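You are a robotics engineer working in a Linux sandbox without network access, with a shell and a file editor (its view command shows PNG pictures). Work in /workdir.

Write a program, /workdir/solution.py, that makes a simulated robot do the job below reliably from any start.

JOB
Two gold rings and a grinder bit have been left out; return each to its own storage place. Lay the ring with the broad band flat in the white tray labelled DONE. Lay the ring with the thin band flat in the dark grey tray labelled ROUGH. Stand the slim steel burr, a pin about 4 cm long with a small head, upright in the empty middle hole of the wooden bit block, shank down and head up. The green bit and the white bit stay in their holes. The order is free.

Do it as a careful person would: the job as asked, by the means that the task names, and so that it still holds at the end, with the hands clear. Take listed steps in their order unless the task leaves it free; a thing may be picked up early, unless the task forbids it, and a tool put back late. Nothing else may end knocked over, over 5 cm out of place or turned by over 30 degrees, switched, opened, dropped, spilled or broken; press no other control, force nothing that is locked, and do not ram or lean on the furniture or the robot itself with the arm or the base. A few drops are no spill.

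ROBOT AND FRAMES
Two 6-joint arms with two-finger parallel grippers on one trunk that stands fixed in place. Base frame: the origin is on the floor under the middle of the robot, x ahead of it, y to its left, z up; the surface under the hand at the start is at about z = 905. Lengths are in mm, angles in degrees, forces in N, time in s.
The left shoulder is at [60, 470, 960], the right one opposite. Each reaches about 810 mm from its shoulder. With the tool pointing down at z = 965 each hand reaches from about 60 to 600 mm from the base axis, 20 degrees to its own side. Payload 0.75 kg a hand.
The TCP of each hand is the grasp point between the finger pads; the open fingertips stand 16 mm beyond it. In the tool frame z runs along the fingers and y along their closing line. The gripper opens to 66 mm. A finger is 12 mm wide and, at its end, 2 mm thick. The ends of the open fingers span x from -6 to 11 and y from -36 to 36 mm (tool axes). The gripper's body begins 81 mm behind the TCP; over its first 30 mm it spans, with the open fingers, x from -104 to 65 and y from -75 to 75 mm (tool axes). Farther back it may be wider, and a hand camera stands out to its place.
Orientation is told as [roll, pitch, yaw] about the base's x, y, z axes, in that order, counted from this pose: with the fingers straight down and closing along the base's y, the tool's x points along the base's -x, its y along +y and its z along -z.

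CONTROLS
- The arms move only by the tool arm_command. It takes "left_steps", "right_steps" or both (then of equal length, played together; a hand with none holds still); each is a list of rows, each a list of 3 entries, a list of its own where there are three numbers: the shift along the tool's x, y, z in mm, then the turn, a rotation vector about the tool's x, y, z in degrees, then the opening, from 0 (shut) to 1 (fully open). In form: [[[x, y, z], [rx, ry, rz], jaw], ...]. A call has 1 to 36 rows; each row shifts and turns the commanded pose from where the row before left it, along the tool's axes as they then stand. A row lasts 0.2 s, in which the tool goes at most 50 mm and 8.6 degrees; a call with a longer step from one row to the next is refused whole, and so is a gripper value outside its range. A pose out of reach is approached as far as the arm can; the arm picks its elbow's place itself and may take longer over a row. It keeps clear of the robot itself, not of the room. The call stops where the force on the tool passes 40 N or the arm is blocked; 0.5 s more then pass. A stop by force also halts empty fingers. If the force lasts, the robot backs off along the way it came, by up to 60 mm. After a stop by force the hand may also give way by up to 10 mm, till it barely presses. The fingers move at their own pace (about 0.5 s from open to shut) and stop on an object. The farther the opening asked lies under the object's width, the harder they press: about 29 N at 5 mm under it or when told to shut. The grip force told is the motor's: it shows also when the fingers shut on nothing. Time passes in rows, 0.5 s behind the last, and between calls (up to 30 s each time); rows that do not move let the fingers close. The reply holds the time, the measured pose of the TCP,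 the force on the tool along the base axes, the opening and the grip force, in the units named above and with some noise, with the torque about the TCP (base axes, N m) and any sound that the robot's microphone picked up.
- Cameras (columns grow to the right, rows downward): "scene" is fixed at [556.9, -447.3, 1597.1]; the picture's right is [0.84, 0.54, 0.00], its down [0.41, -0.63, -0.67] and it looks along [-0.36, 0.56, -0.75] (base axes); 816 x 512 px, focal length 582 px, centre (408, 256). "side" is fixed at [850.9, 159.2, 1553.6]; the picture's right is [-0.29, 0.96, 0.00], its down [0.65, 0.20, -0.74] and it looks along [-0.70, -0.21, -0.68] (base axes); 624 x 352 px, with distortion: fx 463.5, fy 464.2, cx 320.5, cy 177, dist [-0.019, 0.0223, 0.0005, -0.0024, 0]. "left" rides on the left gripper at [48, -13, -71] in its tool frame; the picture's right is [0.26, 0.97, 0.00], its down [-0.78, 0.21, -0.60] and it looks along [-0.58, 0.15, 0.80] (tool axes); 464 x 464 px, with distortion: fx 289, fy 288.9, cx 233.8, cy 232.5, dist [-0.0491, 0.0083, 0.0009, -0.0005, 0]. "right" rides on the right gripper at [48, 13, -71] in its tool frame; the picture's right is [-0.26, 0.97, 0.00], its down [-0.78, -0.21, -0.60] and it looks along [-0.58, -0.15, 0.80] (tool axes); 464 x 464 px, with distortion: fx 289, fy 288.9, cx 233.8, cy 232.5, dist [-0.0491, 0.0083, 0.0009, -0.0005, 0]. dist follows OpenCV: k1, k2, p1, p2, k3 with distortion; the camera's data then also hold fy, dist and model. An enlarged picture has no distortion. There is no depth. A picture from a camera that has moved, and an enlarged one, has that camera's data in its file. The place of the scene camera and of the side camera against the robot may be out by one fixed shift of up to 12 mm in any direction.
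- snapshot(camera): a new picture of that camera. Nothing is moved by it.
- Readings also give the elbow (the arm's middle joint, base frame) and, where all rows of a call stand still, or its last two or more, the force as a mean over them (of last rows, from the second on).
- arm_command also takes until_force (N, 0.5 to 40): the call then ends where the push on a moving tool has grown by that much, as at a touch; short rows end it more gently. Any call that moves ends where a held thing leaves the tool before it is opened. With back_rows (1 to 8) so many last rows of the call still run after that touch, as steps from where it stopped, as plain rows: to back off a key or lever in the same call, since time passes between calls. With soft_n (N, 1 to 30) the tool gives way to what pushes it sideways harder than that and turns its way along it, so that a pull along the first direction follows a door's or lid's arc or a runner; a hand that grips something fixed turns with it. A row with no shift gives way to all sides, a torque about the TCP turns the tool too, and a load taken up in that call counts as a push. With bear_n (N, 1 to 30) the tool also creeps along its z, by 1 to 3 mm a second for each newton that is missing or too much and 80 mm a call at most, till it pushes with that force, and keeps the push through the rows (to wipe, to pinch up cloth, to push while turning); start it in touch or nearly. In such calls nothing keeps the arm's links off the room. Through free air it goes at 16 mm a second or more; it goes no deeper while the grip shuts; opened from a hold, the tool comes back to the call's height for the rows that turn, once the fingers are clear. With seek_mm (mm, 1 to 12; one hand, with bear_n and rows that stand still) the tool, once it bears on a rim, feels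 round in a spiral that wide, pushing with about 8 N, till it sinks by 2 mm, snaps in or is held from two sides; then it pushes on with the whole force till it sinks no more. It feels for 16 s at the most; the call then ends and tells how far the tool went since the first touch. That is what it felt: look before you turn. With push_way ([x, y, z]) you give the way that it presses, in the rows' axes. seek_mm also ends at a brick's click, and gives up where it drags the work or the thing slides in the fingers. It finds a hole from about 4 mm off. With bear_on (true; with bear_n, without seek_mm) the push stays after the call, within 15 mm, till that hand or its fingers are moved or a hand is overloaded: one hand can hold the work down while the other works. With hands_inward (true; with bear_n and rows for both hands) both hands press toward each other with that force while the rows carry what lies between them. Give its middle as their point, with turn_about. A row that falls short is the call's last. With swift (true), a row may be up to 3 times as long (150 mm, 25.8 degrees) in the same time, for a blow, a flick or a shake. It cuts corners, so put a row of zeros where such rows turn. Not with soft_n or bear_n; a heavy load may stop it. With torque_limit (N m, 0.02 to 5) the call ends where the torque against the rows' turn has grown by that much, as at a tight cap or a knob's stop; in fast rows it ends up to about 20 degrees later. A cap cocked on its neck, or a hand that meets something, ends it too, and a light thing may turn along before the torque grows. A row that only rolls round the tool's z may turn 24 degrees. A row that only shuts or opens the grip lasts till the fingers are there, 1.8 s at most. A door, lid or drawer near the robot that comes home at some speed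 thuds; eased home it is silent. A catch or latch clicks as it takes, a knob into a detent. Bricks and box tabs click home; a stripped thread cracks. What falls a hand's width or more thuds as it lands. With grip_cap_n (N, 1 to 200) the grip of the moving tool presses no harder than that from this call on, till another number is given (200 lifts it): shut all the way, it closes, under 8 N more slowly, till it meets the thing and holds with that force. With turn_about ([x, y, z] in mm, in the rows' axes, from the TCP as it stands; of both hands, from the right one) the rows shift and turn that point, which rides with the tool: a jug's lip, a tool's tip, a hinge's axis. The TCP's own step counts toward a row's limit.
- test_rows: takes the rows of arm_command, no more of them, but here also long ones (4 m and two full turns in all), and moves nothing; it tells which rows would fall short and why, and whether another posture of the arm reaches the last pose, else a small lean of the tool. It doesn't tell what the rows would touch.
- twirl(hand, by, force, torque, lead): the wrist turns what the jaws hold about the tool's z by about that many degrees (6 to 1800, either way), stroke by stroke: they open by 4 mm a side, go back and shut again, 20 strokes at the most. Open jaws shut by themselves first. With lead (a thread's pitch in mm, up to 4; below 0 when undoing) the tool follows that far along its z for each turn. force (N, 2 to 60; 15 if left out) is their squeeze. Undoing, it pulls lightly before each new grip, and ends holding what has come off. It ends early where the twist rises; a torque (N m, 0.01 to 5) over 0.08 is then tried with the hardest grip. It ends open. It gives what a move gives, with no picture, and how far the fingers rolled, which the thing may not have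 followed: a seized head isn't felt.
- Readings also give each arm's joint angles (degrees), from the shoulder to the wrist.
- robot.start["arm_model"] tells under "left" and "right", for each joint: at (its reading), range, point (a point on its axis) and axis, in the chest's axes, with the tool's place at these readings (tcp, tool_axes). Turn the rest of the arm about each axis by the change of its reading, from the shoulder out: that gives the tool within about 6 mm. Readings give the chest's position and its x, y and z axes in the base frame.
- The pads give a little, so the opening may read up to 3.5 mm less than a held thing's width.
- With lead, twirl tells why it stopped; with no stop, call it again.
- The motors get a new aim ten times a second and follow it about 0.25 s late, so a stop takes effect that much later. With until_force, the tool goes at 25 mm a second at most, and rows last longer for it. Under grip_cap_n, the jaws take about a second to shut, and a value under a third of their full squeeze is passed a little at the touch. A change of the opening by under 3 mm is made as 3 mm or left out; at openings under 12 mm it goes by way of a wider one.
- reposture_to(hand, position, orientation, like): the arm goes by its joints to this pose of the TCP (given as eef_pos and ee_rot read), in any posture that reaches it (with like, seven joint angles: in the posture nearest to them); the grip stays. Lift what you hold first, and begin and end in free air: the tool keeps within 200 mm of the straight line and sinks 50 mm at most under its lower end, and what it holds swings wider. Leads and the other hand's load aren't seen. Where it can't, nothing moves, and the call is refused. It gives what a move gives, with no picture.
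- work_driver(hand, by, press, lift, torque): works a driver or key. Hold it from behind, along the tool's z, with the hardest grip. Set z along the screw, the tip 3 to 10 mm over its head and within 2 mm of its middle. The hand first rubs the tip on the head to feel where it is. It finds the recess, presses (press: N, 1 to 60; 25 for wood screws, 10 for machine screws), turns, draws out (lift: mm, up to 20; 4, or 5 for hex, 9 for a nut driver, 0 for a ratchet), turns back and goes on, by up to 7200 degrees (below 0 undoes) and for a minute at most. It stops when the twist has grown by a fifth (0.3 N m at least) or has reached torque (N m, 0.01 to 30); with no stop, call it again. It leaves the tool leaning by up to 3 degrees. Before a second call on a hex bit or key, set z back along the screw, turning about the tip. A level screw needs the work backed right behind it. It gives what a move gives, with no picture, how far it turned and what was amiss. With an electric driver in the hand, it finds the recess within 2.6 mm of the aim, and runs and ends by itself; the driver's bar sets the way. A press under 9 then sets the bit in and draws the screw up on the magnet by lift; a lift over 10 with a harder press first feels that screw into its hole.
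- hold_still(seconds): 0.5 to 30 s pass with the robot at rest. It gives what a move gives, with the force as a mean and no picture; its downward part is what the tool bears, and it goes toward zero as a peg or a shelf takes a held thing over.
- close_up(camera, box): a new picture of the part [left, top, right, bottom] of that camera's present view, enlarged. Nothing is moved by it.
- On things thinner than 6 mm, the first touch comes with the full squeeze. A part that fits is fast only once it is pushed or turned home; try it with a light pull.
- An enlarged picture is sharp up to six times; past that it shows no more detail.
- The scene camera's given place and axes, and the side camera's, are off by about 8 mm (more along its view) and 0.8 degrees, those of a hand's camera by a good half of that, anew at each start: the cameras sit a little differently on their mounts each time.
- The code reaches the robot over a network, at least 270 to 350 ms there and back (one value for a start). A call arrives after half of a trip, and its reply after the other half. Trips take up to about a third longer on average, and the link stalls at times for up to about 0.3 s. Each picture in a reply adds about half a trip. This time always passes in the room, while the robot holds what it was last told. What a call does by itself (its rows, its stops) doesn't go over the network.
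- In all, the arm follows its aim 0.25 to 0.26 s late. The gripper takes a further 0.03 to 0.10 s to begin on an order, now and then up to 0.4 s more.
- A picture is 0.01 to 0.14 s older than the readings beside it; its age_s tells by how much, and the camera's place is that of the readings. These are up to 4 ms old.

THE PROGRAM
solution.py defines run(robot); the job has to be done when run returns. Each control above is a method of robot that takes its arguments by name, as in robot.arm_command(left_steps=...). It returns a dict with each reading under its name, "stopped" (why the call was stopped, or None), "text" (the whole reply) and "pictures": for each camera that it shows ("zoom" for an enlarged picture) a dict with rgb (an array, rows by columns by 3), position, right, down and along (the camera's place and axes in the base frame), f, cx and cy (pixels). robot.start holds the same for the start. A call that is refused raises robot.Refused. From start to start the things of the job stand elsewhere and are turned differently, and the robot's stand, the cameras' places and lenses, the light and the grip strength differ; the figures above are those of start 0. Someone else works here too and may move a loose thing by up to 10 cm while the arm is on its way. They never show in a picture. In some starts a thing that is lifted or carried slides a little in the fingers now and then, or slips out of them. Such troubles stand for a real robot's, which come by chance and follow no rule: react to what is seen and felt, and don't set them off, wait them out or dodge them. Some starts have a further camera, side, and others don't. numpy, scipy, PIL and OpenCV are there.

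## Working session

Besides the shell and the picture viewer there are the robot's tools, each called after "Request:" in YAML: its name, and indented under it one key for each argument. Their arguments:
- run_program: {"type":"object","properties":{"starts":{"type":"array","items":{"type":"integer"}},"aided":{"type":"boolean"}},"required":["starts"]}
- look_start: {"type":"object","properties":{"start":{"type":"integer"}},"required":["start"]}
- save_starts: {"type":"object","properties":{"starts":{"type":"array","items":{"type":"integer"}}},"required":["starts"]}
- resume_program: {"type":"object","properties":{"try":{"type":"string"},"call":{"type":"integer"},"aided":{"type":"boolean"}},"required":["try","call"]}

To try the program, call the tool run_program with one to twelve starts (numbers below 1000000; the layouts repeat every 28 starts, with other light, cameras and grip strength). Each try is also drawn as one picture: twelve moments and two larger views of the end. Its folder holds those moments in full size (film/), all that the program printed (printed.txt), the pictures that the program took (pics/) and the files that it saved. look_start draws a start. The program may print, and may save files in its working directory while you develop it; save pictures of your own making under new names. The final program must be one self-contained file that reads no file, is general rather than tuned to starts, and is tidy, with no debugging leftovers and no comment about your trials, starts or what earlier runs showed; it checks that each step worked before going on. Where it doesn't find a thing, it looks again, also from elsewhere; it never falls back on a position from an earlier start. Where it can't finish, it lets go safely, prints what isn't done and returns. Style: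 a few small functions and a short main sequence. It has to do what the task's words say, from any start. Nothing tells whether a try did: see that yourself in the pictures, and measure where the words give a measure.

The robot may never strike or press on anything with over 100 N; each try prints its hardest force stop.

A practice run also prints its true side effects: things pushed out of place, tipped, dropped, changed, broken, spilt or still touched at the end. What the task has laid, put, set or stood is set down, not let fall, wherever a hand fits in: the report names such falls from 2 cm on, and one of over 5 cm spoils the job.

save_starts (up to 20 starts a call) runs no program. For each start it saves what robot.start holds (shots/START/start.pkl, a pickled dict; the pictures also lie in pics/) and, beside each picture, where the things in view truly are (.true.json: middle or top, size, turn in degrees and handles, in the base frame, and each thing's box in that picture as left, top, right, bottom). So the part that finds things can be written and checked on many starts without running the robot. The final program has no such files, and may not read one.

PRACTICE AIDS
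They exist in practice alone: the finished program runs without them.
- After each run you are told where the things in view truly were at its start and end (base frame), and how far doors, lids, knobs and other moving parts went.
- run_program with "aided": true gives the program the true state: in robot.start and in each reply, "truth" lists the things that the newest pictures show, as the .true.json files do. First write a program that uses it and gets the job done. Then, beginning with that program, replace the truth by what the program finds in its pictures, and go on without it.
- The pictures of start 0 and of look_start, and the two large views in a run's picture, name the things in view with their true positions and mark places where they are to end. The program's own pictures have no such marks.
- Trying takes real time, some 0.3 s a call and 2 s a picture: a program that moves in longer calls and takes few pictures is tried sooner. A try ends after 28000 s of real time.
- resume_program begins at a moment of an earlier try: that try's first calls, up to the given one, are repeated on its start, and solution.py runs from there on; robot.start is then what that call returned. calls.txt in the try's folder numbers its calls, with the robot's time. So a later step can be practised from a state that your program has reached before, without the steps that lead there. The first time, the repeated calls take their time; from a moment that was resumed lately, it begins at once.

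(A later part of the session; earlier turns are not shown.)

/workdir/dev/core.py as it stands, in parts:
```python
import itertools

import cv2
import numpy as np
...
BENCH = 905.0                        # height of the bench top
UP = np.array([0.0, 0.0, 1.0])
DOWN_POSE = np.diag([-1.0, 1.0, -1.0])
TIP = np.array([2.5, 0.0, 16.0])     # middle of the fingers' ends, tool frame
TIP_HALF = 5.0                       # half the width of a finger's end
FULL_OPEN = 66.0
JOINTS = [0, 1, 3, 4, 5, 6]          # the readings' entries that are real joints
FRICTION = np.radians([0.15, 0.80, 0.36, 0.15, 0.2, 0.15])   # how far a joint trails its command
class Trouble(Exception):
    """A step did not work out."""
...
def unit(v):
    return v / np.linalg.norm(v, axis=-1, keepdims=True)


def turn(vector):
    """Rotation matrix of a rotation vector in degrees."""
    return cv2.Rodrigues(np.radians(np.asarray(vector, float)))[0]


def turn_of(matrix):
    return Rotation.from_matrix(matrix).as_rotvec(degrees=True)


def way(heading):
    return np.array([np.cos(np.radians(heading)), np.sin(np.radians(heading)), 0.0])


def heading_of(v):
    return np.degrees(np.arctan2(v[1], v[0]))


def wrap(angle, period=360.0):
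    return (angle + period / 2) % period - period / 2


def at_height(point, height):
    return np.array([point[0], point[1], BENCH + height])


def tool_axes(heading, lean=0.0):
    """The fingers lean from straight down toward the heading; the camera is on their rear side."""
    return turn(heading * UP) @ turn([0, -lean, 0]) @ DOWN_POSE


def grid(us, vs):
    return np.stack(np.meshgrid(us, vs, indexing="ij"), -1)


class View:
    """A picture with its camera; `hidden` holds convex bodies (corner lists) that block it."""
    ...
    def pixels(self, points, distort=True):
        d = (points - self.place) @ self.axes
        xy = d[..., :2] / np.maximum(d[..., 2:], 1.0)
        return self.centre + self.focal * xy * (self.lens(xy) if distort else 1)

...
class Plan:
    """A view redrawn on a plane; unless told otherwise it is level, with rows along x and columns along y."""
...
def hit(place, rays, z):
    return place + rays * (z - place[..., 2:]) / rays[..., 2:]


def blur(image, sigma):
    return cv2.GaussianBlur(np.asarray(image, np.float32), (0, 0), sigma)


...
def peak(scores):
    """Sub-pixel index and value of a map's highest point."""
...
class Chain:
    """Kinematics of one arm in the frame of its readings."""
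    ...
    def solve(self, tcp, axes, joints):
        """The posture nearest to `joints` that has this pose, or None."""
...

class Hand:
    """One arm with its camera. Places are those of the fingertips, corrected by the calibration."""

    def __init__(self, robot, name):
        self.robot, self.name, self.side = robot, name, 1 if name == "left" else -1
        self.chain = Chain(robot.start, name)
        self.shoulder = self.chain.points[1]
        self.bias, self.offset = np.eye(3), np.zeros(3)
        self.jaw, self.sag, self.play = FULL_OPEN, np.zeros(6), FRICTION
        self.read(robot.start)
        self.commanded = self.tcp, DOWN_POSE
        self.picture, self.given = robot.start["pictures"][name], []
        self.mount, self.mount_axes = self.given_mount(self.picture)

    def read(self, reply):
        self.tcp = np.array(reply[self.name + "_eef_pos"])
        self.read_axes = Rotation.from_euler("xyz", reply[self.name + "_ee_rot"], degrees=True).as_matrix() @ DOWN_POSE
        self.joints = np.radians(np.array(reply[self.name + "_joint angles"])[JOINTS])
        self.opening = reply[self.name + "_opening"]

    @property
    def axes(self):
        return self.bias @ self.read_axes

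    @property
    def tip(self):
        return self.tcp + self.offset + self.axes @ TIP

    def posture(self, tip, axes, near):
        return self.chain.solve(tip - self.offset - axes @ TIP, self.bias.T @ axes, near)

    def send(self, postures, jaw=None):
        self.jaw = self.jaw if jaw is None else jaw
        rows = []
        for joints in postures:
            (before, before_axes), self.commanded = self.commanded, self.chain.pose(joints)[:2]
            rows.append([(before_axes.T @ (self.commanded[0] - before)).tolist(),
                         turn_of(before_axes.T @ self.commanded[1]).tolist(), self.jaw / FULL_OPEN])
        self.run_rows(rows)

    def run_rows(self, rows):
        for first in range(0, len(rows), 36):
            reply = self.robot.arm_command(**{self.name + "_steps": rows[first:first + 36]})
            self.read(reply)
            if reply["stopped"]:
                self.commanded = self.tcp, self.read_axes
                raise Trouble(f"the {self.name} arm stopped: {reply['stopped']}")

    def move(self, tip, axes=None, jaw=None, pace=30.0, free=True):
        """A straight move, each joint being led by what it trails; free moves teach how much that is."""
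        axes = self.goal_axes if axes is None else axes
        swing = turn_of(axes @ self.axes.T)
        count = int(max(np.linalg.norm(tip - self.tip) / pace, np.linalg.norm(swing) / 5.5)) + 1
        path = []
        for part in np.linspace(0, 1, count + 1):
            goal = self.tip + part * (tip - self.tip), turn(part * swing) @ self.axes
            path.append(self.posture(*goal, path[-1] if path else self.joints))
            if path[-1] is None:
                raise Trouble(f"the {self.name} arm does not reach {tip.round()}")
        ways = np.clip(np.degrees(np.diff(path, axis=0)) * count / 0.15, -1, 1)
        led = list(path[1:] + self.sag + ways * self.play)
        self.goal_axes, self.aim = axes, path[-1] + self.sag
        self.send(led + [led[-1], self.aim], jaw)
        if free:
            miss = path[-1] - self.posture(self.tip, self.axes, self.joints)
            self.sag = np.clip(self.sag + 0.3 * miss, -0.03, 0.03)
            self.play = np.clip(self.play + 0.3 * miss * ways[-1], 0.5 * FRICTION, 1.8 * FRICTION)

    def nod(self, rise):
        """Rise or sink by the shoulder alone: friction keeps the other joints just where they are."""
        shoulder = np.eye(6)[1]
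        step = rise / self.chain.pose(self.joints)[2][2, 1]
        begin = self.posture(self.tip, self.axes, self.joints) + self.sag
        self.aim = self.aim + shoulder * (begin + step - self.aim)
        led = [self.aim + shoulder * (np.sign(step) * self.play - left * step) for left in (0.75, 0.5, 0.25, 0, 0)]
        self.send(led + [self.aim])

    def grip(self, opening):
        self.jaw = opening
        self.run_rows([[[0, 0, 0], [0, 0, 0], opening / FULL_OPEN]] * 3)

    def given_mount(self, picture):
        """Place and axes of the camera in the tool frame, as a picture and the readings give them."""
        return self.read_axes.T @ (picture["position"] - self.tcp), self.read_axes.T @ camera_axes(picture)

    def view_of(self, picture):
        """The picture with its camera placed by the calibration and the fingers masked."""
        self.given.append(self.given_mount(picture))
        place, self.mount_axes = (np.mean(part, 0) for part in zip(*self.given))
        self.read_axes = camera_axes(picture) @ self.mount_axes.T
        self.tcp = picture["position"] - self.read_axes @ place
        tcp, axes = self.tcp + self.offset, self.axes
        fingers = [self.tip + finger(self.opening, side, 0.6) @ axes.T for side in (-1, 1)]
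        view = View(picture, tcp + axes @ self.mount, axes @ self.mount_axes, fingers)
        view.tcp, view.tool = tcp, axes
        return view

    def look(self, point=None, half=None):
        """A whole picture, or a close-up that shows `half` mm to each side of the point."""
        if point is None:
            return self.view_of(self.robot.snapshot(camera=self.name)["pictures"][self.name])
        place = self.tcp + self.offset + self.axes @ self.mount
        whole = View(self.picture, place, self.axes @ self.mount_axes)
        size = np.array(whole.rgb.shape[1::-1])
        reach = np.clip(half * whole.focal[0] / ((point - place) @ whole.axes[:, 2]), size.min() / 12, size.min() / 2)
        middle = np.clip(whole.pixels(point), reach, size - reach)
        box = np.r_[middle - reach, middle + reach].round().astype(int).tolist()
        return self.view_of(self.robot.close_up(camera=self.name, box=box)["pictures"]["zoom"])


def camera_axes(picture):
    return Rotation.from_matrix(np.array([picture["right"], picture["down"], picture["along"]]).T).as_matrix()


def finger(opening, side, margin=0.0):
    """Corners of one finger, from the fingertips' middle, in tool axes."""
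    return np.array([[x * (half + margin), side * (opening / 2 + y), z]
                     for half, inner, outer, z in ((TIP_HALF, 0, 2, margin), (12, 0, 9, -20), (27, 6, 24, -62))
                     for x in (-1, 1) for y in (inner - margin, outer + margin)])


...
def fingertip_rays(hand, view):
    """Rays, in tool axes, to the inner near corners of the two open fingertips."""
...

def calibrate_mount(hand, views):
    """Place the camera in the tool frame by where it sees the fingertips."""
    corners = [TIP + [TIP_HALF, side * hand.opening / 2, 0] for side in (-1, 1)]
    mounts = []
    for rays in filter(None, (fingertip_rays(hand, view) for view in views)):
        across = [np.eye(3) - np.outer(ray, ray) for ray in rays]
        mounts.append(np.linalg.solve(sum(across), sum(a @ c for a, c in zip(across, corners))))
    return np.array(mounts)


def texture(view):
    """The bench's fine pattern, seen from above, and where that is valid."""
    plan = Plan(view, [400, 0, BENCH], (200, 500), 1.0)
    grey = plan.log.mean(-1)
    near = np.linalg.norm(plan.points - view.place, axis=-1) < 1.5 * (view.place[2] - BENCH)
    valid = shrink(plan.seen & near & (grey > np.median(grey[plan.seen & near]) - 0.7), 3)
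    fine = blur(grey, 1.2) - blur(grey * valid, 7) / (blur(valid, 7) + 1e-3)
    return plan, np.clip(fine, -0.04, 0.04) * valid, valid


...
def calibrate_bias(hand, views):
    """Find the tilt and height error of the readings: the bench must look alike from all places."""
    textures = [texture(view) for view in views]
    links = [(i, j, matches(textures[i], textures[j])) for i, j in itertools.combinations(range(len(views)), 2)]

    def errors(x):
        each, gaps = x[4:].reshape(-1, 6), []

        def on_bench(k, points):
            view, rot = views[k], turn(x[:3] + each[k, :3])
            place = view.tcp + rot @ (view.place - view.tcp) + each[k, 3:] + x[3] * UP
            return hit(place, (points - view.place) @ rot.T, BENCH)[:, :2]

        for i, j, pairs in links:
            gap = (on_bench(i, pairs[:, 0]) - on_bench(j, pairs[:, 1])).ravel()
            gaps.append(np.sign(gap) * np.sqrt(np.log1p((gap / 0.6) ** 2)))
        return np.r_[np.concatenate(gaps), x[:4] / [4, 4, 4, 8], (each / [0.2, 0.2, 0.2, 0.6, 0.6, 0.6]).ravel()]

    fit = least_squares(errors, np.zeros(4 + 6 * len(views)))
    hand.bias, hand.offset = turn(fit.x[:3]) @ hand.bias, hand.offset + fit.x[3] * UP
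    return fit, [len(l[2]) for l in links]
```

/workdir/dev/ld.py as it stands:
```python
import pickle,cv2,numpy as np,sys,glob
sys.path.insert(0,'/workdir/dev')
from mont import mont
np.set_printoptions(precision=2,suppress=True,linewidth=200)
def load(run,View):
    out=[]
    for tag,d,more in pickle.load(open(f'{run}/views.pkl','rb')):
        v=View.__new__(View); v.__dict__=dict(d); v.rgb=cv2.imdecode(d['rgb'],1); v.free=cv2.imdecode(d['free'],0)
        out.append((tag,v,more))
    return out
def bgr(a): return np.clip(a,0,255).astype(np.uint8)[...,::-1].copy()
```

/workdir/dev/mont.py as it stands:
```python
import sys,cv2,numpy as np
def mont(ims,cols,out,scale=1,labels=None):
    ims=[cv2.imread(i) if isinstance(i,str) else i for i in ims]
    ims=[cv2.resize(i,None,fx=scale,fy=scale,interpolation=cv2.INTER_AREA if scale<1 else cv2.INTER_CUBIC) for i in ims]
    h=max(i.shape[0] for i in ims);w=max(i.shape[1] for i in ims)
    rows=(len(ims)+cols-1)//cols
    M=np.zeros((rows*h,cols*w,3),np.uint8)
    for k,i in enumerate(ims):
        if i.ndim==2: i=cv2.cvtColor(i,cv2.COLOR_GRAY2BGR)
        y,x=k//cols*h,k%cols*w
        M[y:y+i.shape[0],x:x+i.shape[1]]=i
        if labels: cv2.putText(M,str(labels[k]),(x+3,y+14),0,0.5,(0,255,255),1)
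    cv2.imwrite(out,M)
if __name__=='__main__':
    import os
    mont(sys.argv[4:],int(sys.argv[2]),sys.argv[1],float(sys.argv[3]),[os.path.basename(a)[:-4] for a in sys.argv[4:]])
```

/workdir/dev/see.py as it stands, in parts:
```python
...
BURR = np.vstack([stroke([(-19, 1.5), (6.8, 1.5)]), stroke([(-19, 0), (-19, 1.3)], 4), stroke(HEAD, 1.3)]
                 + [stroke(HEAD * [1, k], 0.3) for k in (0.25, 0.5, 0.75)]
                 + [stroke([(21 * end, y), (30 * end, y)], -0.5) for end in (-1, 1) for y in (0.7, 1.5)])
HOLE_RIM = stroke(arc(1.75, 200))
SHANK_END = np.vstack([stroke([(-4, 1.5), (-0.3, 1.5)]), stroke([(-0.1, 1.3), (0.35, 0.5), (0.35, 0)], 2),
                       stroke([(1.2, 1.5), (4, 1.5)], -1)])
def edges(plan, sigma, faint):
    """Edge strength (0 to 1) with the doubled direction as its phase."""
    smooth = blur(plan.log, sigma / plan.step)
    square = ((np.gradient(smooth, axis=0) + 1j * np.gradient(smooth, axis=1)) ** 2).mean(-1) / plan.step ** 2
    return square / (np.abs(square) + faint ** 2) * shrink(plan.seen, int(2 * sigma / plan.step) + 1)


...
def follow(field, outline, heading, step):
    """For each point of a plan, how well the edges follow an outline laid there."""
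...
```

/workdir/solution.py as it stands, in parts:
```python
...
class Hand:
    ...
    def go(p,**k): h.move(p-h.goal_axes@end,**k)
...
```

View /workdir/out/m1.png

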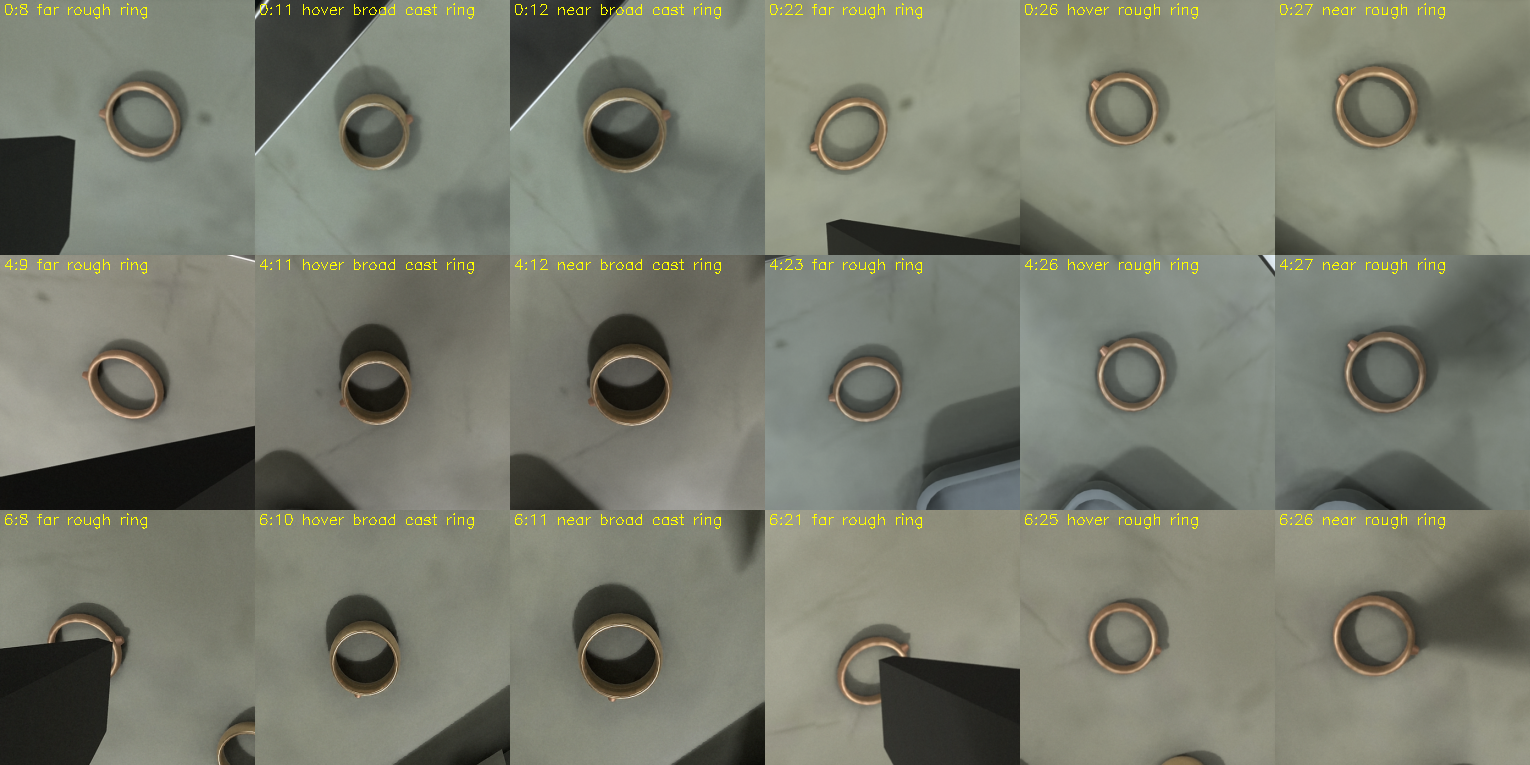

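```bash
cd /workdir; mkdir -p dev/old; cp dev/core.py dev/old/core1.py; cp dev/see.py dev/old/see1.py; python3 - <<'E'
s=open('dev/core.py').read()
a=s.index('class Hand:'); b=s.index('def camera_axes')
s=s[:a]+'''class Hand:
    """One arm with its camera. Places are those of the fingertips, corrected by the calibration."""

    def __init__(self, robot, name):
        self.robot, self.name, self.side = robot, name, 1 if name == "left" else -1
        self.chain = Chain(robot.start, name)
        self.shoulder = self.chain.points[1]
        self.bias, self.offset = np.eye(3), np.zeros(3)
        self.jaw, self.sag, self.play = FULL_OPEN, np.zeros(6), FRICTION
        self.read(robot.start)
        self.commanded, self.angles, self.aim = (self.tcp, DOWN_POSE), np.zeros(2), self.joints
        self.picture, self.given = robot.start["pictures"][name], []
        self.mount, self.mount_axes = self.given_mount(self.picture)

    def read(self, reply):
        self.tcp = np.array(reply[self.name + "_eef_pos"])
        self.read_axes = Rotation.from_euler("xyz", reply[self.name + "_ee_rot"], degrees=True).as_matrix() @ DOWN_POSE
        self.joints = np.radians(np.array(reply[self.name + "_joint angles"])[JOINTS])
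        self.opening = reply[self.name + "_opening"]

    @property
    def axes(self):
        return self.bias @ self.read_axes

    @property
    def tip(self):
        return self.tcp + self.offset + self.axes @ TIP

    @property
    def pose(self):
        return np.r_[self.tip, self.angles]

    @property
    def holding(self):
        return self.jaw == 0 and self.opening > 0.7

    def posture(self, tip, axes, near):
        return self.chain.solve(tip - self.offset - axes @ TIP, self.bias.T @ axes, near)

    def route(self, poses):
        """The present posture and those that follow for these poses, as far as they are in reach."""
        path = [self.posture(self.tip, self.axes, self.joints)]
        for step in poses:
            joints = self.posture(step[:3], tool_axes(*step[3:]), path[-1])
            if joints is None:
                break
            path.append(joints)
        return np.array(path)

    def reaches(self, *poses):
        steps = between([self.pose, *poses], 60.0, 12.0)
        path = self.route(steps)
        return len(path) > len(steps) and all(map(self.chain.easy, path[2:]))

    def send(self, postures):
        rows = []
        for joints in postures:
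            (before, before_axes), self.commanded = self.commanded, self.chain.pose(joints)[:2]
            rows.append([(before_axes.T @ (self.commanded[0] - before)).tolist(),
                         turn_of(before_axes.T @ self.commanded[1]).tolist(), self.jaw / FULL_OPEN])
        for first in range(0, len(rows), 36):
            reply = self.robot.arm_command(**{self.name + "_steps": rows[first:first + 36]})
            self.read(reply)
            if reply["stopped"]:
                self.commanded, self.aim = (self.tcp, self.read_axes), self.joints
                self.angles = self.angles + wrap(angles_of(self.axes) - self.angles)
                raise Trouble(f"the {self.name} arm stopped: {reply['stopped']}")

    def move(self, goal, pace=30.0):
        """A straight move through free air. Each joint is led by what it trails, which the move also learns."""
        steps = between([self.pose, goal], pace, 5.5)
        path = self.route(steps)
        if len(path) <= len(steps):
            raise Trouble(f"the {self.name} arm does not reach {goal[:3].round()}")
        ways = np.clip(np.degrees(np.diff(path, axis=0)) * len(steps) / 0.15, -1, 1)
        led = list(path[1:] + self.sag + ways * self.play)
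        self.angles, self.aim = goal[3:], path[-1] + self.sag
        self.send(led + [led[-1], self.aim])
        miss = path[-1] - self.route([])[0]
        self.sag = np.clip(self.sag + 0.3 * miss, -0.03, 0.03)
        self.play = np.clip(self.play + 0.3 * miss * ways[-1], 0.5 * FRICTION, 1.8 * FRICTION)

    def shift(self, by, pace=10.0):
        self.move(self.pose + np.r_[by, 0, 0], pace)

    def nod(self, rise):
        """Rise or sink by the shoulder alone, so that friction keeps the other joints put; tells how far it went."""
        shoulder, before = np.eye(6)[1], self.tip[2]
        step = rise / self.chain.pose(self.joints)[2][2, 1]
        self.aim = self.aim + shoulder * (self.route([])[0] + self.sag + step - self.aim)
        led = [self.aim + shoulder * (np.sign(step) * self.play - left * step) for left in (0.75, 0.5, 0.25, 0, 0)]
        self.send(led + [self.aim])
        return self.tip[2] - before

    def touch(self, most=30.0):
        """Sink in short steps until the hand comes to rest on something."""
        floor = self.tip[2] - most
        self.nod(-3.0)
        while self.nod(-3.0) < -0.9:
            if self.tip[2] < floor:
                raise Trouble(f"the {self.name} hand finds nothing under it")

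    def grip(self, opening):
        self.jaw = opening
        self.send([self.aim] * 3)

    def given_mount(self, picture):
        """Place and axes of the camera in the tool frame, as a picture and the readings give them."""
        return self.read_axes.T @ (picture["position"] - self.tcp), self.read_axes.T @ camera_axes(picture)

    def view_of(self, picture):
        """The picture with its camera placed by the calibration and the fingers masked."""
        self.given.append(self.given_mount(picture))
        place, self.mount_axes = (np.mean(part, 0) for part in zip(*self.given))
        self.read_axes = camera_axes(picture) @ self.mount_axes.T
        self.tcp = picture["position"] - self.read_axes @ place
        tcp, axes = self.tcp + self.offset, self.axes
        fingers = [self.tip + finger(self.opening, side, 0.6) @ axes.T for side in (-1, 1)]
        view = View(picture, tcp + axes @ self.mount, axes @ self.mount_axes, fingers)
        view.tcp, view.tool = tcp, axes
        return view

    def look(self, point=None, half=None):
        """A whole picture, or a close-up that shows `half` mm to each side of the point."""
        if point is None:
            return self.view_of(self.robot.snapshot(camera=self.name)["pictures"][self.name])
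        place = self.tcp + self.offset + self.axes @ self.mount
        whole = View(self.picture, place, self.axes @ self.mount_axes)
        size = np.array(whole.rgb.shape[1::-1])
        reach = np.clip(half * whole.focal[0] / ((point - place) @ whole.axes[:, 2]), size.min() / 12, size.min() / 2)
        middle = np.clip(whole.pixels(point), reach, size - reach)
        box = np.r_[middle - reach, middle + reach].round().astype(int).tolist()
        return self.view_of(self.robot.close_up(camera=self.name, box=box)["pictures"]["zoom"])


'''+s[b:]
s=s.replace('''def grid(us, vs):''','''def angles_of(axes):
    heading = heading_of(axes[:, 1]) - 90
    return np.array([heading, np.degrees(np.arctan2(axes[:, 2] @ way(heading), -axes[2, 2]))])


def pose_at(point, height, heading, lean=0.0):
    """A pose is the fingertips' place followed by the hand's heading and lean."""
    return np.r_[at_height(point, height), heading, lean]


def between(poses, pace, swing):
    """Steps of at most `pace` mm and `swing` degrees from the first pose through the others."""
    legs = [(a, b, max(np.linalg.norm((b - a)[:3]) / pace, np.linalg.norm((b - a)[3:]) / swing))
            for a, b in zip(poses, poses[1:])]
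    return np.vstack([np.linspace(a, b, int(count) + 2)[1:] for a, b, count in legs])


def nearest_to(lines):
    """The point nearest to some lines, each given by a point and a direction."""
    across = [np.eye(3) - np.outer(ray, ray) for _, ray in lines]
    return np.linalg.solve(sum(across), sum(a @ point for a, (point, _) in zip(across, lines)))


def grid(us, vs):''')
a=s.index('def calibrate_mount'); b=s.index('def texture')
s=s[:a]+'''def calibrate_mount(hand, views):
    """Place the camera in the tool frame by where it sees the fingertips; two views must agree."""
    corners = [TIP + [TIP_HALF, side * hand.opening / 2, 0] for side in (-1, 1)]
    mounts = [nearest_to(list(zip(corners, rays))) for rays in (fingertip_rays(hand, view) for view in views) if rays]
    say('mounts', np.array(mounts) - hand.mount)
    pairs = itertools.combinations([m for m in mounts if np.linalg.norm(m - hand.mount) < 12], 2)
    pair = min(pairs, key=lambda pair: np.linalg.norm(pair[0] - pair[1]), default=[hand.mount])
    hand.mount = np.mean(pair, 0)
    for view in views:
        view.place = view.tcp + view.tool @ hand.mount


'''+s[b:]
s=s.replace('''    return fit, [len(l[2]) for l in links]''','''    say('bias', fit.x[:4], [len(l[2]) for l in links])
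    for view in views:
        rot, view.tcp = turn(fit.x[:3]), view.tcp + fit.x[3] * UP
        view.tool, view.axes = rot @ view.tool, rot @ view.axes
        view.place = view.tcp + view.tool @ hand.mount''')
s=s.replace("import itertools\n","import itertools\nfrom collections import namedtuple\n")
open('dev/core.py','w').write(s)
E
cat >> dev/see.py <<'E'


Thing = namedtuple("Thing", "score place heading")
BANDS = {"broad ring": (0.3, 5.7), "thin ring": (0.8, 2.6)}     # heights between which a ring is at its widest


def warmth(plan):
    red = plan.log[..., 0] - plan.log[..., 2]
    return np.where(plan.seen, red, np.median(red[plan.seen]) if plan.seen.any() else 0).astype(np.float32)


def best_near(plan, scores, around, within):
    index, score = peak(np.where(np.linalg.norm((plan.points - around)[..., :2], axis=-1) < within, scores, -1))
    return index, score


def ring_in(view, name, guess, within):
    """Match the warm-coloured shape that a ring lying flat has from this side."""
    plan = Plan(view, guess.place, within + 18, 0.25)
    slant = (guess.place - view.place)[:2] / (view.place - guess.place)[2]
    spots = grid(*[np.arange(-18, 18.1, plan.step)] * 2)
    shape = np.any([np.abs(np.linalg.norm(spots - z * slant, axis=-1) - 8.65) < 0.85 for z in np.linspace(*BANDS[name], 9)], 0)
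    scores = cv2.matchTemplate(blur(warmth(plan), 1), blur(shape, 1), cv2.TM_CCOEFF_NORMED)
    index, score = best_near(plan, np.pad(scores, len(shape) // 2), guess.place, within)
    return Thing(score, plan.point(index), 0.0)


def burr_in(view, name, guess, within):
    plan = Plan(view, guess.place + 2.4 * UP, within + 24, 0.25)
    field, headings = edges(plan, 0.25, 0.2), guess.heading + np.arange(-15, 16, 3)
    index, score = best_near(plan, np.array([follow(field, BURR, h, plan.step) for h in headings]), guess.place, within)
    return Thing(score, plan.point(index[1:]) - 2.4 * UP, headings[0] + 3 * index[0])


def hole_in(view, around, within):
    plan = Plan(view, around, within + 3, 0.1)
    scores = follow(edges(plan, 0.15, 0.2), HOLE_RIM, heading_of(view.place - around), plan.step)
    index, score = best_near(plan, scores, around, within)
    return Thing(score, plan.point(index), 0.0)


def shank_end_in(view, end, shank, within):
    """Where the held burr's shank ends, from the fingertips in tool axes."""
    around, along = view.tcp + view.tool @ (TIP + end), view.tool @ shank
    across = unit(np.cross(along, around - view.place))
    plan = Plan(view, around, np.add(within, 5), 0.1, np.array([along, across]))
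    index, score = peak(follow(edges(plan, 0.12, 0.2), SHANK_END, 0, plan.step)[50:-50, 50:-50])
    return Thing(score, view.tool.T @ (plan.point(index + 50) - view.tcp) - TIP, 0.0)
E
cat > dev/job.py <<'E'


# ---------------------------------------------------------------- planning

HIGH, LOW = 70.0, 35.0               # fingertip heights that clear everything, and all but the bits
BLOCK_TOP, TRAY_FLOOR = 20.0, 3.0
SLANT = -38.0                        # lean of the grasp from which the burr can be turned upright
OPENINGS = {"broad ring": 34.0, "thin ring": 34.0, "burr": 22.0}
WIDTHS = {"broad ring": (14.0, 22.0), "thin ring": (14.0, 22.0), "burr": (0.7, 3.5)}
BOXES = {"tray": [(68, 0, 2, 50, 16), (-68, 0, 2, 50, 16), (0, 48, 70, 2, 16), (0, -48, 70, 2, 16)],
         "block": [(0, 0, 45, 20, 20), (30, 0, 5, 5, 52), (-30, 0, 5, 5, 52)],
         "ring": [(0, 0, 10, 10, 6)], "burr": [(0, 0, 19, 3, 6)]}      # middle, half size and top of each part
BODY = np.vstack([grid([-33, 0, 37], np.linspace(-78, 78, 14)).reshape(-1, 2) @ np.eye(3)[:2] - 91 * UP]
                 + [[(x, y, z) for y in np.linspace(-31, 31, 6)]
                    for x, z in ((64, -87), (50, -87), (-55, -105), (-75, -112), (-95, -118), (-104, -134), (-112, -150))])


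def room(poses, opening, things):
    """The least gap between the hand and these things."""
    fingers = [finger(opening, side).reshape(3, 4, 3) for side in (-1, 1)]
    body = np.vstack([BODY] + [np.linspace(f[k], f[k + 1], 6).reshape(-1, 3) for f in fingers for k in (0, 1)])
    points, gaps = np.vstack([pose[:3] + body @ tool_axes(*pose[3:]).T for pose in poses]), [100.0]
    for name, thing in things.items():
        local = (points - at_height(thing.place, 0)) @ turn(thing.heading * UP)
        for x, y, half_x, half_y, top in BOXES[name.split()[-1]]:
            gaps.append(np.max(np.c_[np.abs(local[:, :2] - [x, y]) - [half_x, half_y], local[:, 2] - top], 1).min())
    return min(gaps)


def lifted(pose, height):
    return pose_at(pose, max(height, pose[2] - BENCH), *pose[3:])


def choices(hand, options, opening, things, least=0.0, over=HIGH):
    """Of some (cost, pose) options, those that have room and are in reach, the best first."""
    rated = [(cost, room([goal], opening, things), goal) for cost, goal in options]
    for cost, gap, goal in sorted(rated, key=lambda r: r[0] + 3 * max(0.0, least + 12 - r[1])):
        if gap > least and hand.reaches(lifted(goal, over), goal):
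            yield goal


def first(goals, purpose):
    for goal in goals:
        return goal
    raise Trouble(f"no way was found to {purpose}")


def outward(hand, point):
    return heading_of(point - hand.shoulder)


def grasp_pose(point, heading, lean, height=0.0):
    """The pose in which the fingers' lowest part is at this point."""
    rise = TIP_HALF * abs(np.sin(np.radians(lean)))
    return pose_at(point + way(heading) * np.clip(lean / 8.5, -4.5, 4.5), height + rise, heading, lean)


def grasps(hand, point, headings, leans):
    """Options for a grasp; an upright hand that faces away from its shoulder costs least."""
    ahead = outward(hand, point)
    return [(abs(lean) + abs(wrap(heading - ahead)) / 15, grasp_pose(point, ahead + wrap(heading - ahead), lean))
            for heading in headings for lean in leans]


# ---------------------------------------------------------------- handling

def travel(hand, goal, height=HIGH, pace=30.0):
    """Up to a safe height, across, and down to the goal."""
    if hand.tip[2] < BENCH + height - 5:
        hand.move(lifted(hand.pose, height), 10.0)
    hand.move(lifted(goal, height), pace)
    if goal[2] < BENCH + height:
        hand.move(goal, 10.0)


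def pick(cell, hand, name, goal):
    """Straddle the thing, rest the fingertips beside it, check by sight, and grip."""
    thing = cell.things[name]
    turned, lean = goal[3] - thing.heading, goal[4]
    hand.jaw = OPENINGS[name]
    travel(hand, lifted(goal, 30.0))
    thing = cell.sight(hand, name, 15.0)
    for height in (10.0, 4.0, 4.0, 4.0, 4.0):
        hand.move(grasp_pose(thing.place, thing.heading + turned, lean, height), 6.0)
        hand.touch()
        hand.offset = hand.offset + (goal[2] - hand.tip[2]) * UP
        thing = cell.sight(hand, name, 10.0)
        goal = grasp_pose(thing.place, thing.heading + turned, lean)
        miss = np.abs((hand.tip - goal[:3]) @ turn(goal[3] * UP))
        say('  miss', miss, hand.offset, goal[3] - hand.angles[0])
        if miss[0] < (1.2 if lean == SLANT else 2.0) and miss[1] < 3.0:
            break
        hand.nod(5.0)
    else:
        raise Trouble(f"the fingers do not settle beside the {name}")
    hand.grip(0.0)
    say('  opening', hand.opening)
    if not WIDTHS[name][0] < hand.opening < WIDTHS[name][1]:
        hand.grip(OPENINGS[name])
        raise Trouble(f"the {name} was not gripped")
    cell.held = name, goal
    return thing


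def put_down(cell, hand, goal, height=HIGH):
    """Carry the held thing to the goal, lower it till it rests, and let go."""
    name = cell.held[0]
    travel(hand, lifted(goal, goal[2] - BENCH + 10.0), height, 15.0)
    hand.touch()
    cell.things[name] = cell.things[name]._replace(place=at_height(hand.tip, 0))
    hand.grip(OPENINGS[name] - 4.0)
    cell.held = None
    hand.move(lifted(hand.pose, LOW), 10.0)


def recover(cell, hand):
    """After some trouble, put back what is still held and rise clear."""
    try:
        if cell.held and hand.holding:
            put_down(cell, hand, cell.held[1])
    except Trouble:
        hand.grip(OPENINGS[cell.held[0]] if cell.held else FULL_OPEN)
    if cell.held:
        cell.things[cell.held[0]] = cell.things[cell.held[0]]._replace(place=at_height(hand.tip, 0))
    cell.held = None


def carry_height(cell, hand, goal):
    """Low, unless something stands in the way."""
    steps = between([lifted(hand.pose, LOW), lifted(goal, LOW)], 15.0, 15.0)
    return LOW if room(steps, hand.opening, cell.others(cell.held[0])) > 10 else HIGH


# ---------------------------------------------------------------- the rings

def ring_is_home(cell, ring, tray):
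    ring, tray = cell.things[ring], cell.things[tray]
    return bool(np.all(np.abs((ring.place - tray.place) @ turn(tray.heading * UP))[:2] < [62, 42]))


def lay_ring(cell, ring, tray):
    """Bring a ring a step nearer to lying in its tray; true once it is seen there."""
    cell.find(ring, cell.nearest_hand(ring, tray))
    if ring_is_home(cell, ring, tray):
        return True
    hand = cell.take(cell.nearest_hand(ring, tray))
    options = grasps(hand, cell.things[ring].place, range(0, 360, 15), (0.0, 12.0, 24.0))
    pick(cell, hand, ring, first(choices(hand, options, OPENINGS[ring], cell.others(ring), -3.0), f"grasp the {ring}"))
    found = cell.find(tray, hand, carry_height(cell, hand, viewpoint(hand, cell.things[tray].place, LOW)))
    spots = [(np.hypot(x, y) / 5, found.place + x * way(found.heading) + y * way(found.heading + 90))
             for x in (-35, -18, 0, 18, 35) for y in (-15, 0, 15)]
    options = [(far + abs(lean - hand.angles[1]), grasp_pose(spot, outward(hand, spot), lean, TRAY_FLOOR))
               for far, spot in spots for lean in (0.0, 12.0, 24.0, 36.0)]
    goal = first(choices(hand, options, OPENINGS[ring], cell.others(ring), 3.0, LOW), f"reach into the {tray}")
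    put_down(cell, hand, goal, LOW)
    return False


# ---------------------------------------------------------------- the burr

def slanted_grasps(cell, hand, burr, least):
    return choices(hand, grasps(hand, burr.place, [burr.heading], [SLANT]), OPENINGS["burr"], cell.others("burr"), least)


def reposition_burr(cell):
    """Lay the burr where the right hand has the reach and the room to take it at a slant."""
    hand, right, others = cell.take(cell.nearest_hand("burr")), cell.hands[1], cell.others("burr")
    burr = cell.things["burr"]
    options = grasps(hand, burr.place, [burr.heading, burr.heading + 180], (0.0, 12.0, -12.0, 24.0, -24.0))
    grasp = first(choices(hand, options, OPENINGS["burr"], others, -3.0), "grasp the burr")
    turned = grasp[3] - burr.heading
    spots = [(np.linalg.norm(spot - burr.place[:2]) / 5 + abs(wrap(heading - burr.heading)) / 5, spot, heading)
             for spot in grid(range(320, 441, 20), range(-380, 1, 20)).reshape(-1, 2) for heading in range(0, 360, 20)]

    def suitable():
        for _, spot, heading in sorted(spots, key=lambda s: s[0]):
            place = at_height(spot, 0)
            rolled = [Thing(0, place + 15 * way(outward(right, place)), heading + off) for off in (-15, 15)]
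            if room([pose_at(place, 0, heading + 90)], 40.0, others) > 15 and all(any(True for _ in slanted_grasps(cell, right, r, 15.0)) for r in rolled):
                yield from choices(hand, grasps(hand, place, [heading + turned], [grasp[4]]), OPENINGS["burr"], others, 10.0)

    goal = first(suitable(), "lay the burr within reach")
    say('  reposition', grasp, goal)
    burr = pick(cell, hand, "burr", grasp)
    put_down(cell, hand, goal, carry_height(cell, hand, goal))
    cell.things["burr"] = cell.things["burr"]._replace(heading=goal[3] - turned)


class Pin:
    """The held burr: its shank's direction and end, from the fingertips in tool axes."""

    def __init__(self, hand, burr):
        self.hand, flat = hand, [1, 0, 1]
        self.shank = unit(hand.axes.T @ -(way(burr.heading) + 0.05 * UP) * flat)
        self.end = hand.axes.T @ (burr.place + 1.5 * UP - 19 * way(burr.heading) - hand.tip) * flat
        self.lean = np.degrees(np.arctan2(self.shank[0], self.shank[2])) + 2.0

    @property
    def point(self):
        return self.hand.tip + self.hand.axes @ self.end

    def measure(self, view, within):
        found = shank_end_in(view, self.end, self.shank, within)
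        say('  end', found.place, round(found.score, 2))
        if found.score < 0.45:
            raise Trouble("the burr's shank is not where it should be")
        self.end = found.place

    def pose(self, point, heading):
        """The hand's pose in which the burr is upright with its end at this point."""
        return np.r_[point - tool_axes(heading, self.lean) @ self.end, heading, self.lean]

    def landing(self, height):
        """Where the end comes down when the shoulder alone moves."""
        axis = self.hand.chain.pose(self.hand.joints)[2][3:, 1]
        return hit(self.point, np.cross(axis, self.point - self.hand.shoulder), height)


def see_hole(hand, around, within):
    view = keep('hole', hand.look(around, within + 8), P=around)
    hole = hole_in(view, around, within)
    say('  hole', hole.place, round(hole.score, 2))
    if hole.score < 0.55:
        raise Trouble("the block's empty hole is not in sight")
    return hole.place, view


def gauge_hole(hand, pin, hole, heading):
    """Sight the hole from two heights, then feel the block's top beside it."""
    sights = []
    for height in (45.0, 20.0):
        hand.move(pin.pose(hole + height * UP, heading), 12.0)
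        hole, view = see_hole(hand, hole, 14.0)
        sights.append((view.place, unit(hole - view.place)))
    pin.measure(view := hand.look(pin.point, 13.0), (6.0, 2.0))
    hole = nearest_to(sights)
    hand.move(pin.pose(hole + 6 * way(heading + 90) + 7 * UP, heading), 5.0)
    hand.touch(15.0)
    say('  triang', hole, 'touch', pin.point)
    return hit(*sights[-1], pin.point[2])


def peck(hand, pin, hole, heading):
    """Line the shank up over the hole and lower it, again and again till it slips in."""
    for beyond in (0.3, 0.9, -0.3, 0.3, 1.4, 0.6, -0.8, 0.0, 1.0):
        hand.nod(hole[2] + 6.0 - pin.point[2])
        hole, view = see_hole(hand, hole, 5.0)
        if np.linalg.norm(pin.point - hole) < 9:
            pin.measure(view, (1.5, 1.5))
        for _ in range(8):
            miss = pin.landing(hole[2]) - hole - beyond * way(heading)
            if np.linalg.norm(miss) < 0.45:
                break
            hand.shift((hole[2] + 6.0 - pin.point[2]) * UP - miss, 3.0)
        for _ in range(3):
            if pin.point[2] > hole[2] + 1.0:
                hand.nod(hole[2] - 2.5 - pin.point[2])
        say('  peck', beyond, (pin.point - hole) @ turn(heading * UP), tr())
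        if pin.point[2] < hole[2] - 1.5:
            hand.nod(min(hole[2] - 6.0 - pin.point[2], -2.0))
            if pin.point[2] < hole[2] - 3.5:
                return hole
        else:
            hole = hit(view.place, hole - view.place, (hole[2] + pin.point[2]) / 2)
    raise Trouble("the burr does not go into the hole")


def insert_burr(cell, hand, grasp):
    pin = Pin(hand, pick(cell, hand, "burr", grasp))
    hand.move(lifted(hand.pose, 25.0), 8.0)
    pin.measure(keep('lifted', hand.look(pin.point, 13.0)), (7.0, 4.0))
    block = cell.find("block", hand)
    hole, ahead = at_height(block.place, BLOCK_TOP), outward(hand, block.place)
    headings = [(abs(off), ahead + wrap(block.heading + side + off - ahead)) for side in (-90, 90) for off in range(-35, 36, 5)]
    options = [(off / 2 + max(0, 45 - abs(heading - ahead)) / 2 + abs(heading - ahead) / 30, pin.pose(hole, heading))
               for off, heading in headings]
    heading = first(choices(hand, options, 13.0, cell.others("burr"), 1.0, HIGH + 15), "reach the hole")[3]
    say('  heading', heading, 'ahead', ahead, 'block', block.heading)
    hole = peck(hand, pin, gauge_hole(hand, pin, hole, heading), heading)
    say('  in', pin.point - hole, tr())
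    hand.grip(13.0)
    cell.held = None
    cell.things["burr"] = Thing(0.0, at_height(hole, 0), 0.0)
    hand.shift(5 * UP - 18 * way(heading), 5.0)


def stand_burr(cell):
    """Bring the burr a step nearer to standing in the block; true once it is seen there."""
    if cell.burr_stands():
        return True
    burr = cell.find("burr", cell.nearest_hand("burr"))
    grasp = next(slanted_grasps(cell, cell.hands[1], burr, 5.0), None)
    if grasp is None:
        reposition_burr(cell)
    else:
        insert_burr(cell, cell.take(cell.hands[1]), grasp)
    return False


def persist(cell, step, tries):
    for _ in range(tries):
        try:
            if step():
                return True
        except Trouble as trouble:
            print(f"Trying again: {trouble}")
            say('TROUBLE', trouble, tr())
            recover(cell, cell.active)
    return False


def run(robot):
    cell = Cell(robot)
    cell.survey(calibrate=True)
    jobs = {"the broad ring is not in the white tray": lambda: lay_ring(cell, "broad ring", "white tray"),
            "the thin ring is not in the grey tray": lambda: lay_ring(cell, "thin ring", "grey tray"),
            "the burr does not stand in the block": lambda: stand_burr(cell)}
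    for lack, step in jobs.items():
        say('JOB', lack)
        if not persist(cell, step, 7):
            print(f"Not done: {lack}.")
    cell.take(None)
E
cat > dev/cell0.py <<'E'


def viewpoint(hand, point, height):
    ahead = outward(hand, point)
    return pose_at(point - 90 * way(ahead), height, ahead)


TRUE = {'broad ring':'broad cast ring','thin ring':'rough ring','white tray':'white ring tray','grey tray':'grey ring tray','block':'wooden bit block','burr':'steel burr bit'}
class Cell:
    def __init__(self, robot):
        self.robot = robot
        self.hands, self.things, self.active, self.held = [Hand(robot, "left"), Hand(robot, "right")], {}, None, None
        for hand in self.hands:
            self.park(hand)
    def park(self, hand):
        travel(hand, pose_at([260, 380 * hand.side], 170, 0))
    def take(self, hand):
        if self.active not in (None, hand):
            self.park(self.active)
        self.active = hand
        return hand
    def others(self, name):
        return {other: thing for other, thing in self.things.items() if other != name}
    def nearest_hand(self, *names):
        return min(self.hands, key=lambda hand: max(np.linalg.norm(self.things[name].place - hand.shoulder) for name in names))
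    def true(self, name):
        t = SEEN[TRUE[name]]
        return Thing(1.0, at_height(t['centre'], 0), burr_heading(t) if name == 'burr' else 0.0 if 'ring' in name else t['yaw'])
    def survey(self, calibrate=False):
        for hand in self.hands:
            self.take(hand); views = []
            for x, y in [(200, 270), (350, 330), (350, 130), (200, 70)]:
                travel(hand, pose_at([x, y * hand.side], 170, 0)); views.append(hand.look())
            if calibrate:
                calibrate_mount(hand, views); calibrate_bias(hand, views)
            for v in views: keep('survey', v, hand=hand.name)
        self.things = {name: self.true(name) for name in TRUE}
    def sight(self, hand, name, within, tag='sight'):
        guess = self.things[name]
        view = keep(tag, hand.look(guess.place, within + (22 if name == 'burr' else 14)), name=name, guess=tuple(guess))
        thing = (burr_in if name == 'burr' else ring_in)(view, name, guess, within)
        say(' ', tag, name, round(thing.score, 2), thing.place, round(thing.heading, 1))
        if thing.score < 0.3: raise Trouble(f'{name} not seen')
        self.things[name] = thing
        return thing
    def find(self, name, hand, height=None):
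        self.take(hand); height = height or HIGH
        for k in range(3):
            guess = self.things[name]
            if not self.held: hand.jaw = FULL_OPEN
            travel(hand, viewpoint(hand, guess.place, height), height, 15.0 if self.held else 30.0)
            keep('whole', hand.look(), name=name, guess=tuple(guess), hand=hand.name)
            if name == 'block': keep('close', hand.look(at_height(guess.place, 20), 60), name=name, guess=tuple(guess))
            self.things[name] = self.true(name)
            say(' find', name, self.things[name].place, 'off', self.things[name].place - guess.place)
            if np.linalg.norm(self.things[name].place - guess.place) < 25: break
        if name == 'burr':
            g = self.things[name]; v = hand.look(g.place, 40)
            self.things[name] = max((burr_in(v, name, g._replace(heading=g.heading + d), 15) for d in ((0,) if abs(g.heading) < 3 else range(0, 360, 30))), key=lambda t: t.score)
        if name == 'burr' or 'ring' in name: self.sight(hand, name, 15.0, 'close')
        return self.things[name]
    def burr_stands(self):
        if np.linalg.norm(self.things['burr'].place - self.things['block'].place) > 25: return False
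        hand = self.take(self.hands[1]); P = self.things['burr'].place
        goal = pose_at(P - 90 * way(hand.angles[0]), HIGH, hand.angles[0])
        hand.move(lifted(hand.pose, HIGH), 10.0); travel(hand, viewpoint(hand, P, HIGH))
        keep('stands', hand.look(at_height(P, 30), 60), guess=P); say(tr())
        return SEEN['steel burr bit']['tilt'] < 12
def burr_heading(t):
    return wrap(t['yaw'] - 90)
E
cat > dev/spy.py <<'E'


import pickle as _pickle, time as _time, traceback as _tb
_out = open("log.txt", "w")
_KEPT, SEEN, _NOW = [], {}, {}
np.set_printoptions(precision=2, suppress=True, linewidth=200)
def say(*a):
    print(*a, file=_out, flush=True)
def tr(n='steel burr bit'):
    t = SEEN.get(n); return t and (t['centre'], t['tilt'])
class Spy:
    def __init__(s, robot):
        s.robot, s.start, s.Refused, s.n = robot, robot.start, robot.Refused, 0
        s.note(robot.start)
    def note(s, r):
        if 'clock' in r: _NOW['clock'] = r['clock']
        for t in r.get('truth') or []:
            if 'centre' in t:
                o = SEEN.get(t['name']); SEEN[t['name']] = t
                if o and np.linalg.norm(np.subtract(o['centre'], t['centre'])) > 8 and t['name'] in ('white ring tray','grey ring tray','wooden bit block'): say('   MOVED', t['name'], o['centre'], t['centre'])
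    def __getattr__(s, name):
        f = getattr(s.robot, name)
        def call(**kw):
            r = f(**kw); s.n += 1; s.note(r)
            if r.get("stopped"): say("   STOP call", s.n, r["stopped"], r.get('left_eef_pos'), r.get('right_eef_pos'))
            if "sound" in r["text"] or "hear" in r["text"] or "short" in r["text"]: say("   NOTE", s.n, [l for l in r["text"].split("\n") if "sound" in l or "hear" in l or "short" in l])
            return r
        return call
def keep(tag, view, **more):
    d = dict(view.__dict__); d["rgb"] = cv2.imencode(".png", view.rgb)[1]; d["free"] = cv2.imencode(".png", view.free)[1]
    _KEPT.append((tag, d, dict(more, truth=dict(SEEN))))
    return view
_run = run
def run(robot):
    t = _time.time()
    try:
        _run(Spy(robot))
    except Exception:
        say(_tb.format_exc()); print(_tb.format_exc()[-300:])
    say("real time", round(_time.time() - t), "cpu", round(_time.process_time()))
    _pickle.dump(_KEPT, open("views.pkl", "wb"))
E
cat dev/core.py dev/see.py dev/job.py dev/cell0.py dev/spy.py > solution.py
cat > /tmp/t.py <<'E'
import sys,time; sys.path.insert(0,'/workdir/dev')
from ld import *
import os; os.chdir('/tmp'); exec(open('/workdir/solution.py').read()); os.chdir('/workdir')
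for r in sorted(glob.glob('runs/007*')):
    for tag,v,m in load(r,View):
        if 'ring' in tag:
            P=at_height(m['truth'][tag.split(' ',1)[1]]['centre'],0)
            a=[ring_in(v,n,Thing(0,P,0),15) for n in BANDS]
            print(r[-2:],tag,[round(x.score,2) for x in a],a[0].place-P)
import json
print([t for t in json.load(open(glob.glob('shots/0/pics/*right.true.json')[0]))['things'] if 'burr' in t['name']])
E
python3 /tmp/t.py
```

```text
t0 far broad cast ring [np.float32(0.88), np.float32(0.84)] [-2.02  0.69  0.  ]
t0 far rough ring [np.float32(0.86), np.float32(0.88)] [-2.95  3.14  0.  ]
t0 far broad cast ring [np.float32(0.92), np.float32(0.85)] [-0.78  0.83  0.  ]
t0 hover broad cast ring [np.float32(0.85), np.float32(0.8)] [-0.48 -2.51  0.  ]
t0 near broad cast ring [np.float32(0.83), np.float32(0.77)] [-1.25 -3.22  0.  ]
t0 far rough ring [np.float32(0.88), np.float32(0.94)] [ -2.19 -11.41   0.  ]
t0 hover rough ring [np.float32(0.89), np.float32(0.95)] [-0.25 -9.72  0.  ]
t0 near rough ring [np.float32(0.88), np.float32(0.96)] [-0.27 -9.13  0.  ]
t4 far broad cast ring [np.float32(0.85), np.float32(0.83)] [2.78 0.71 0.  ]
t4 far broad cast ring [np.float32(0.91), np.float32(0.83)] [ 1.24 -1.5   0.  ]
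t4 far rough ring [np.float32(0.71), np.float32(0.76)] [-0.64  0.02  0.  ]
t4 hover broad cast ring [np.float32(0.84), np.float32(0.77)] [-0.24 -1.27  0.  ]
t4 near broad cast ring [np.float32(0.83), np.float32(0.76)] [-0.39 -1.07  0.  ]
t4 far rough ring [np.float32(0.86), np.float32(0.91)] [ 0.04 -6.93  0.  ]
t4 hover rough ring [np.float32(0.89), np.float32(0.94)] [ 1.6  -5.23  0.  ]
t4 near rough ring [np.float32(0.9), np.float32(0.94)] [ 1.86 -5.04  0.  ]
t6 far broad cast ring [np.float32(0.86), np.float32(0.77)] [ 4.95 -8.2   0.  ]
t6 far rough ring [np.float32(0.46), np.float32(0.49)] [  4.44 -11.53   0.  ]
t6 hover broad cast ring [np.float32(0.77), np.float32(0.68)] [ 1.43 -7.85  0.  ]
t6 near broad cast ring [np.float32(0.74), np.float32(0.64)] [ 0.96 -6.24  0.  ]
t6 far rough ring [np.float32(0.69), np.float32(0.74)] [ 7.   -6.31  0.  ]
t6 hover rough ring [np.float32(0.87), np.float32(0.9)] [ 4.04 -4.29  0.  ]
t6 near rough ring [np.float32(0.86), np.float32(0.9)] [ 3.25 -4.61  0.  ]
[{'name': 'steel burr bit', 'centre': [339.0, -100.0, 908.0], 'size': [6.0, 6.0, 38.0], 'yaw': 90.0, 'tilt': 87, 'foot_top_z': [903.0, 912.0], 'box': [258, 145, 270, 180]}]
```

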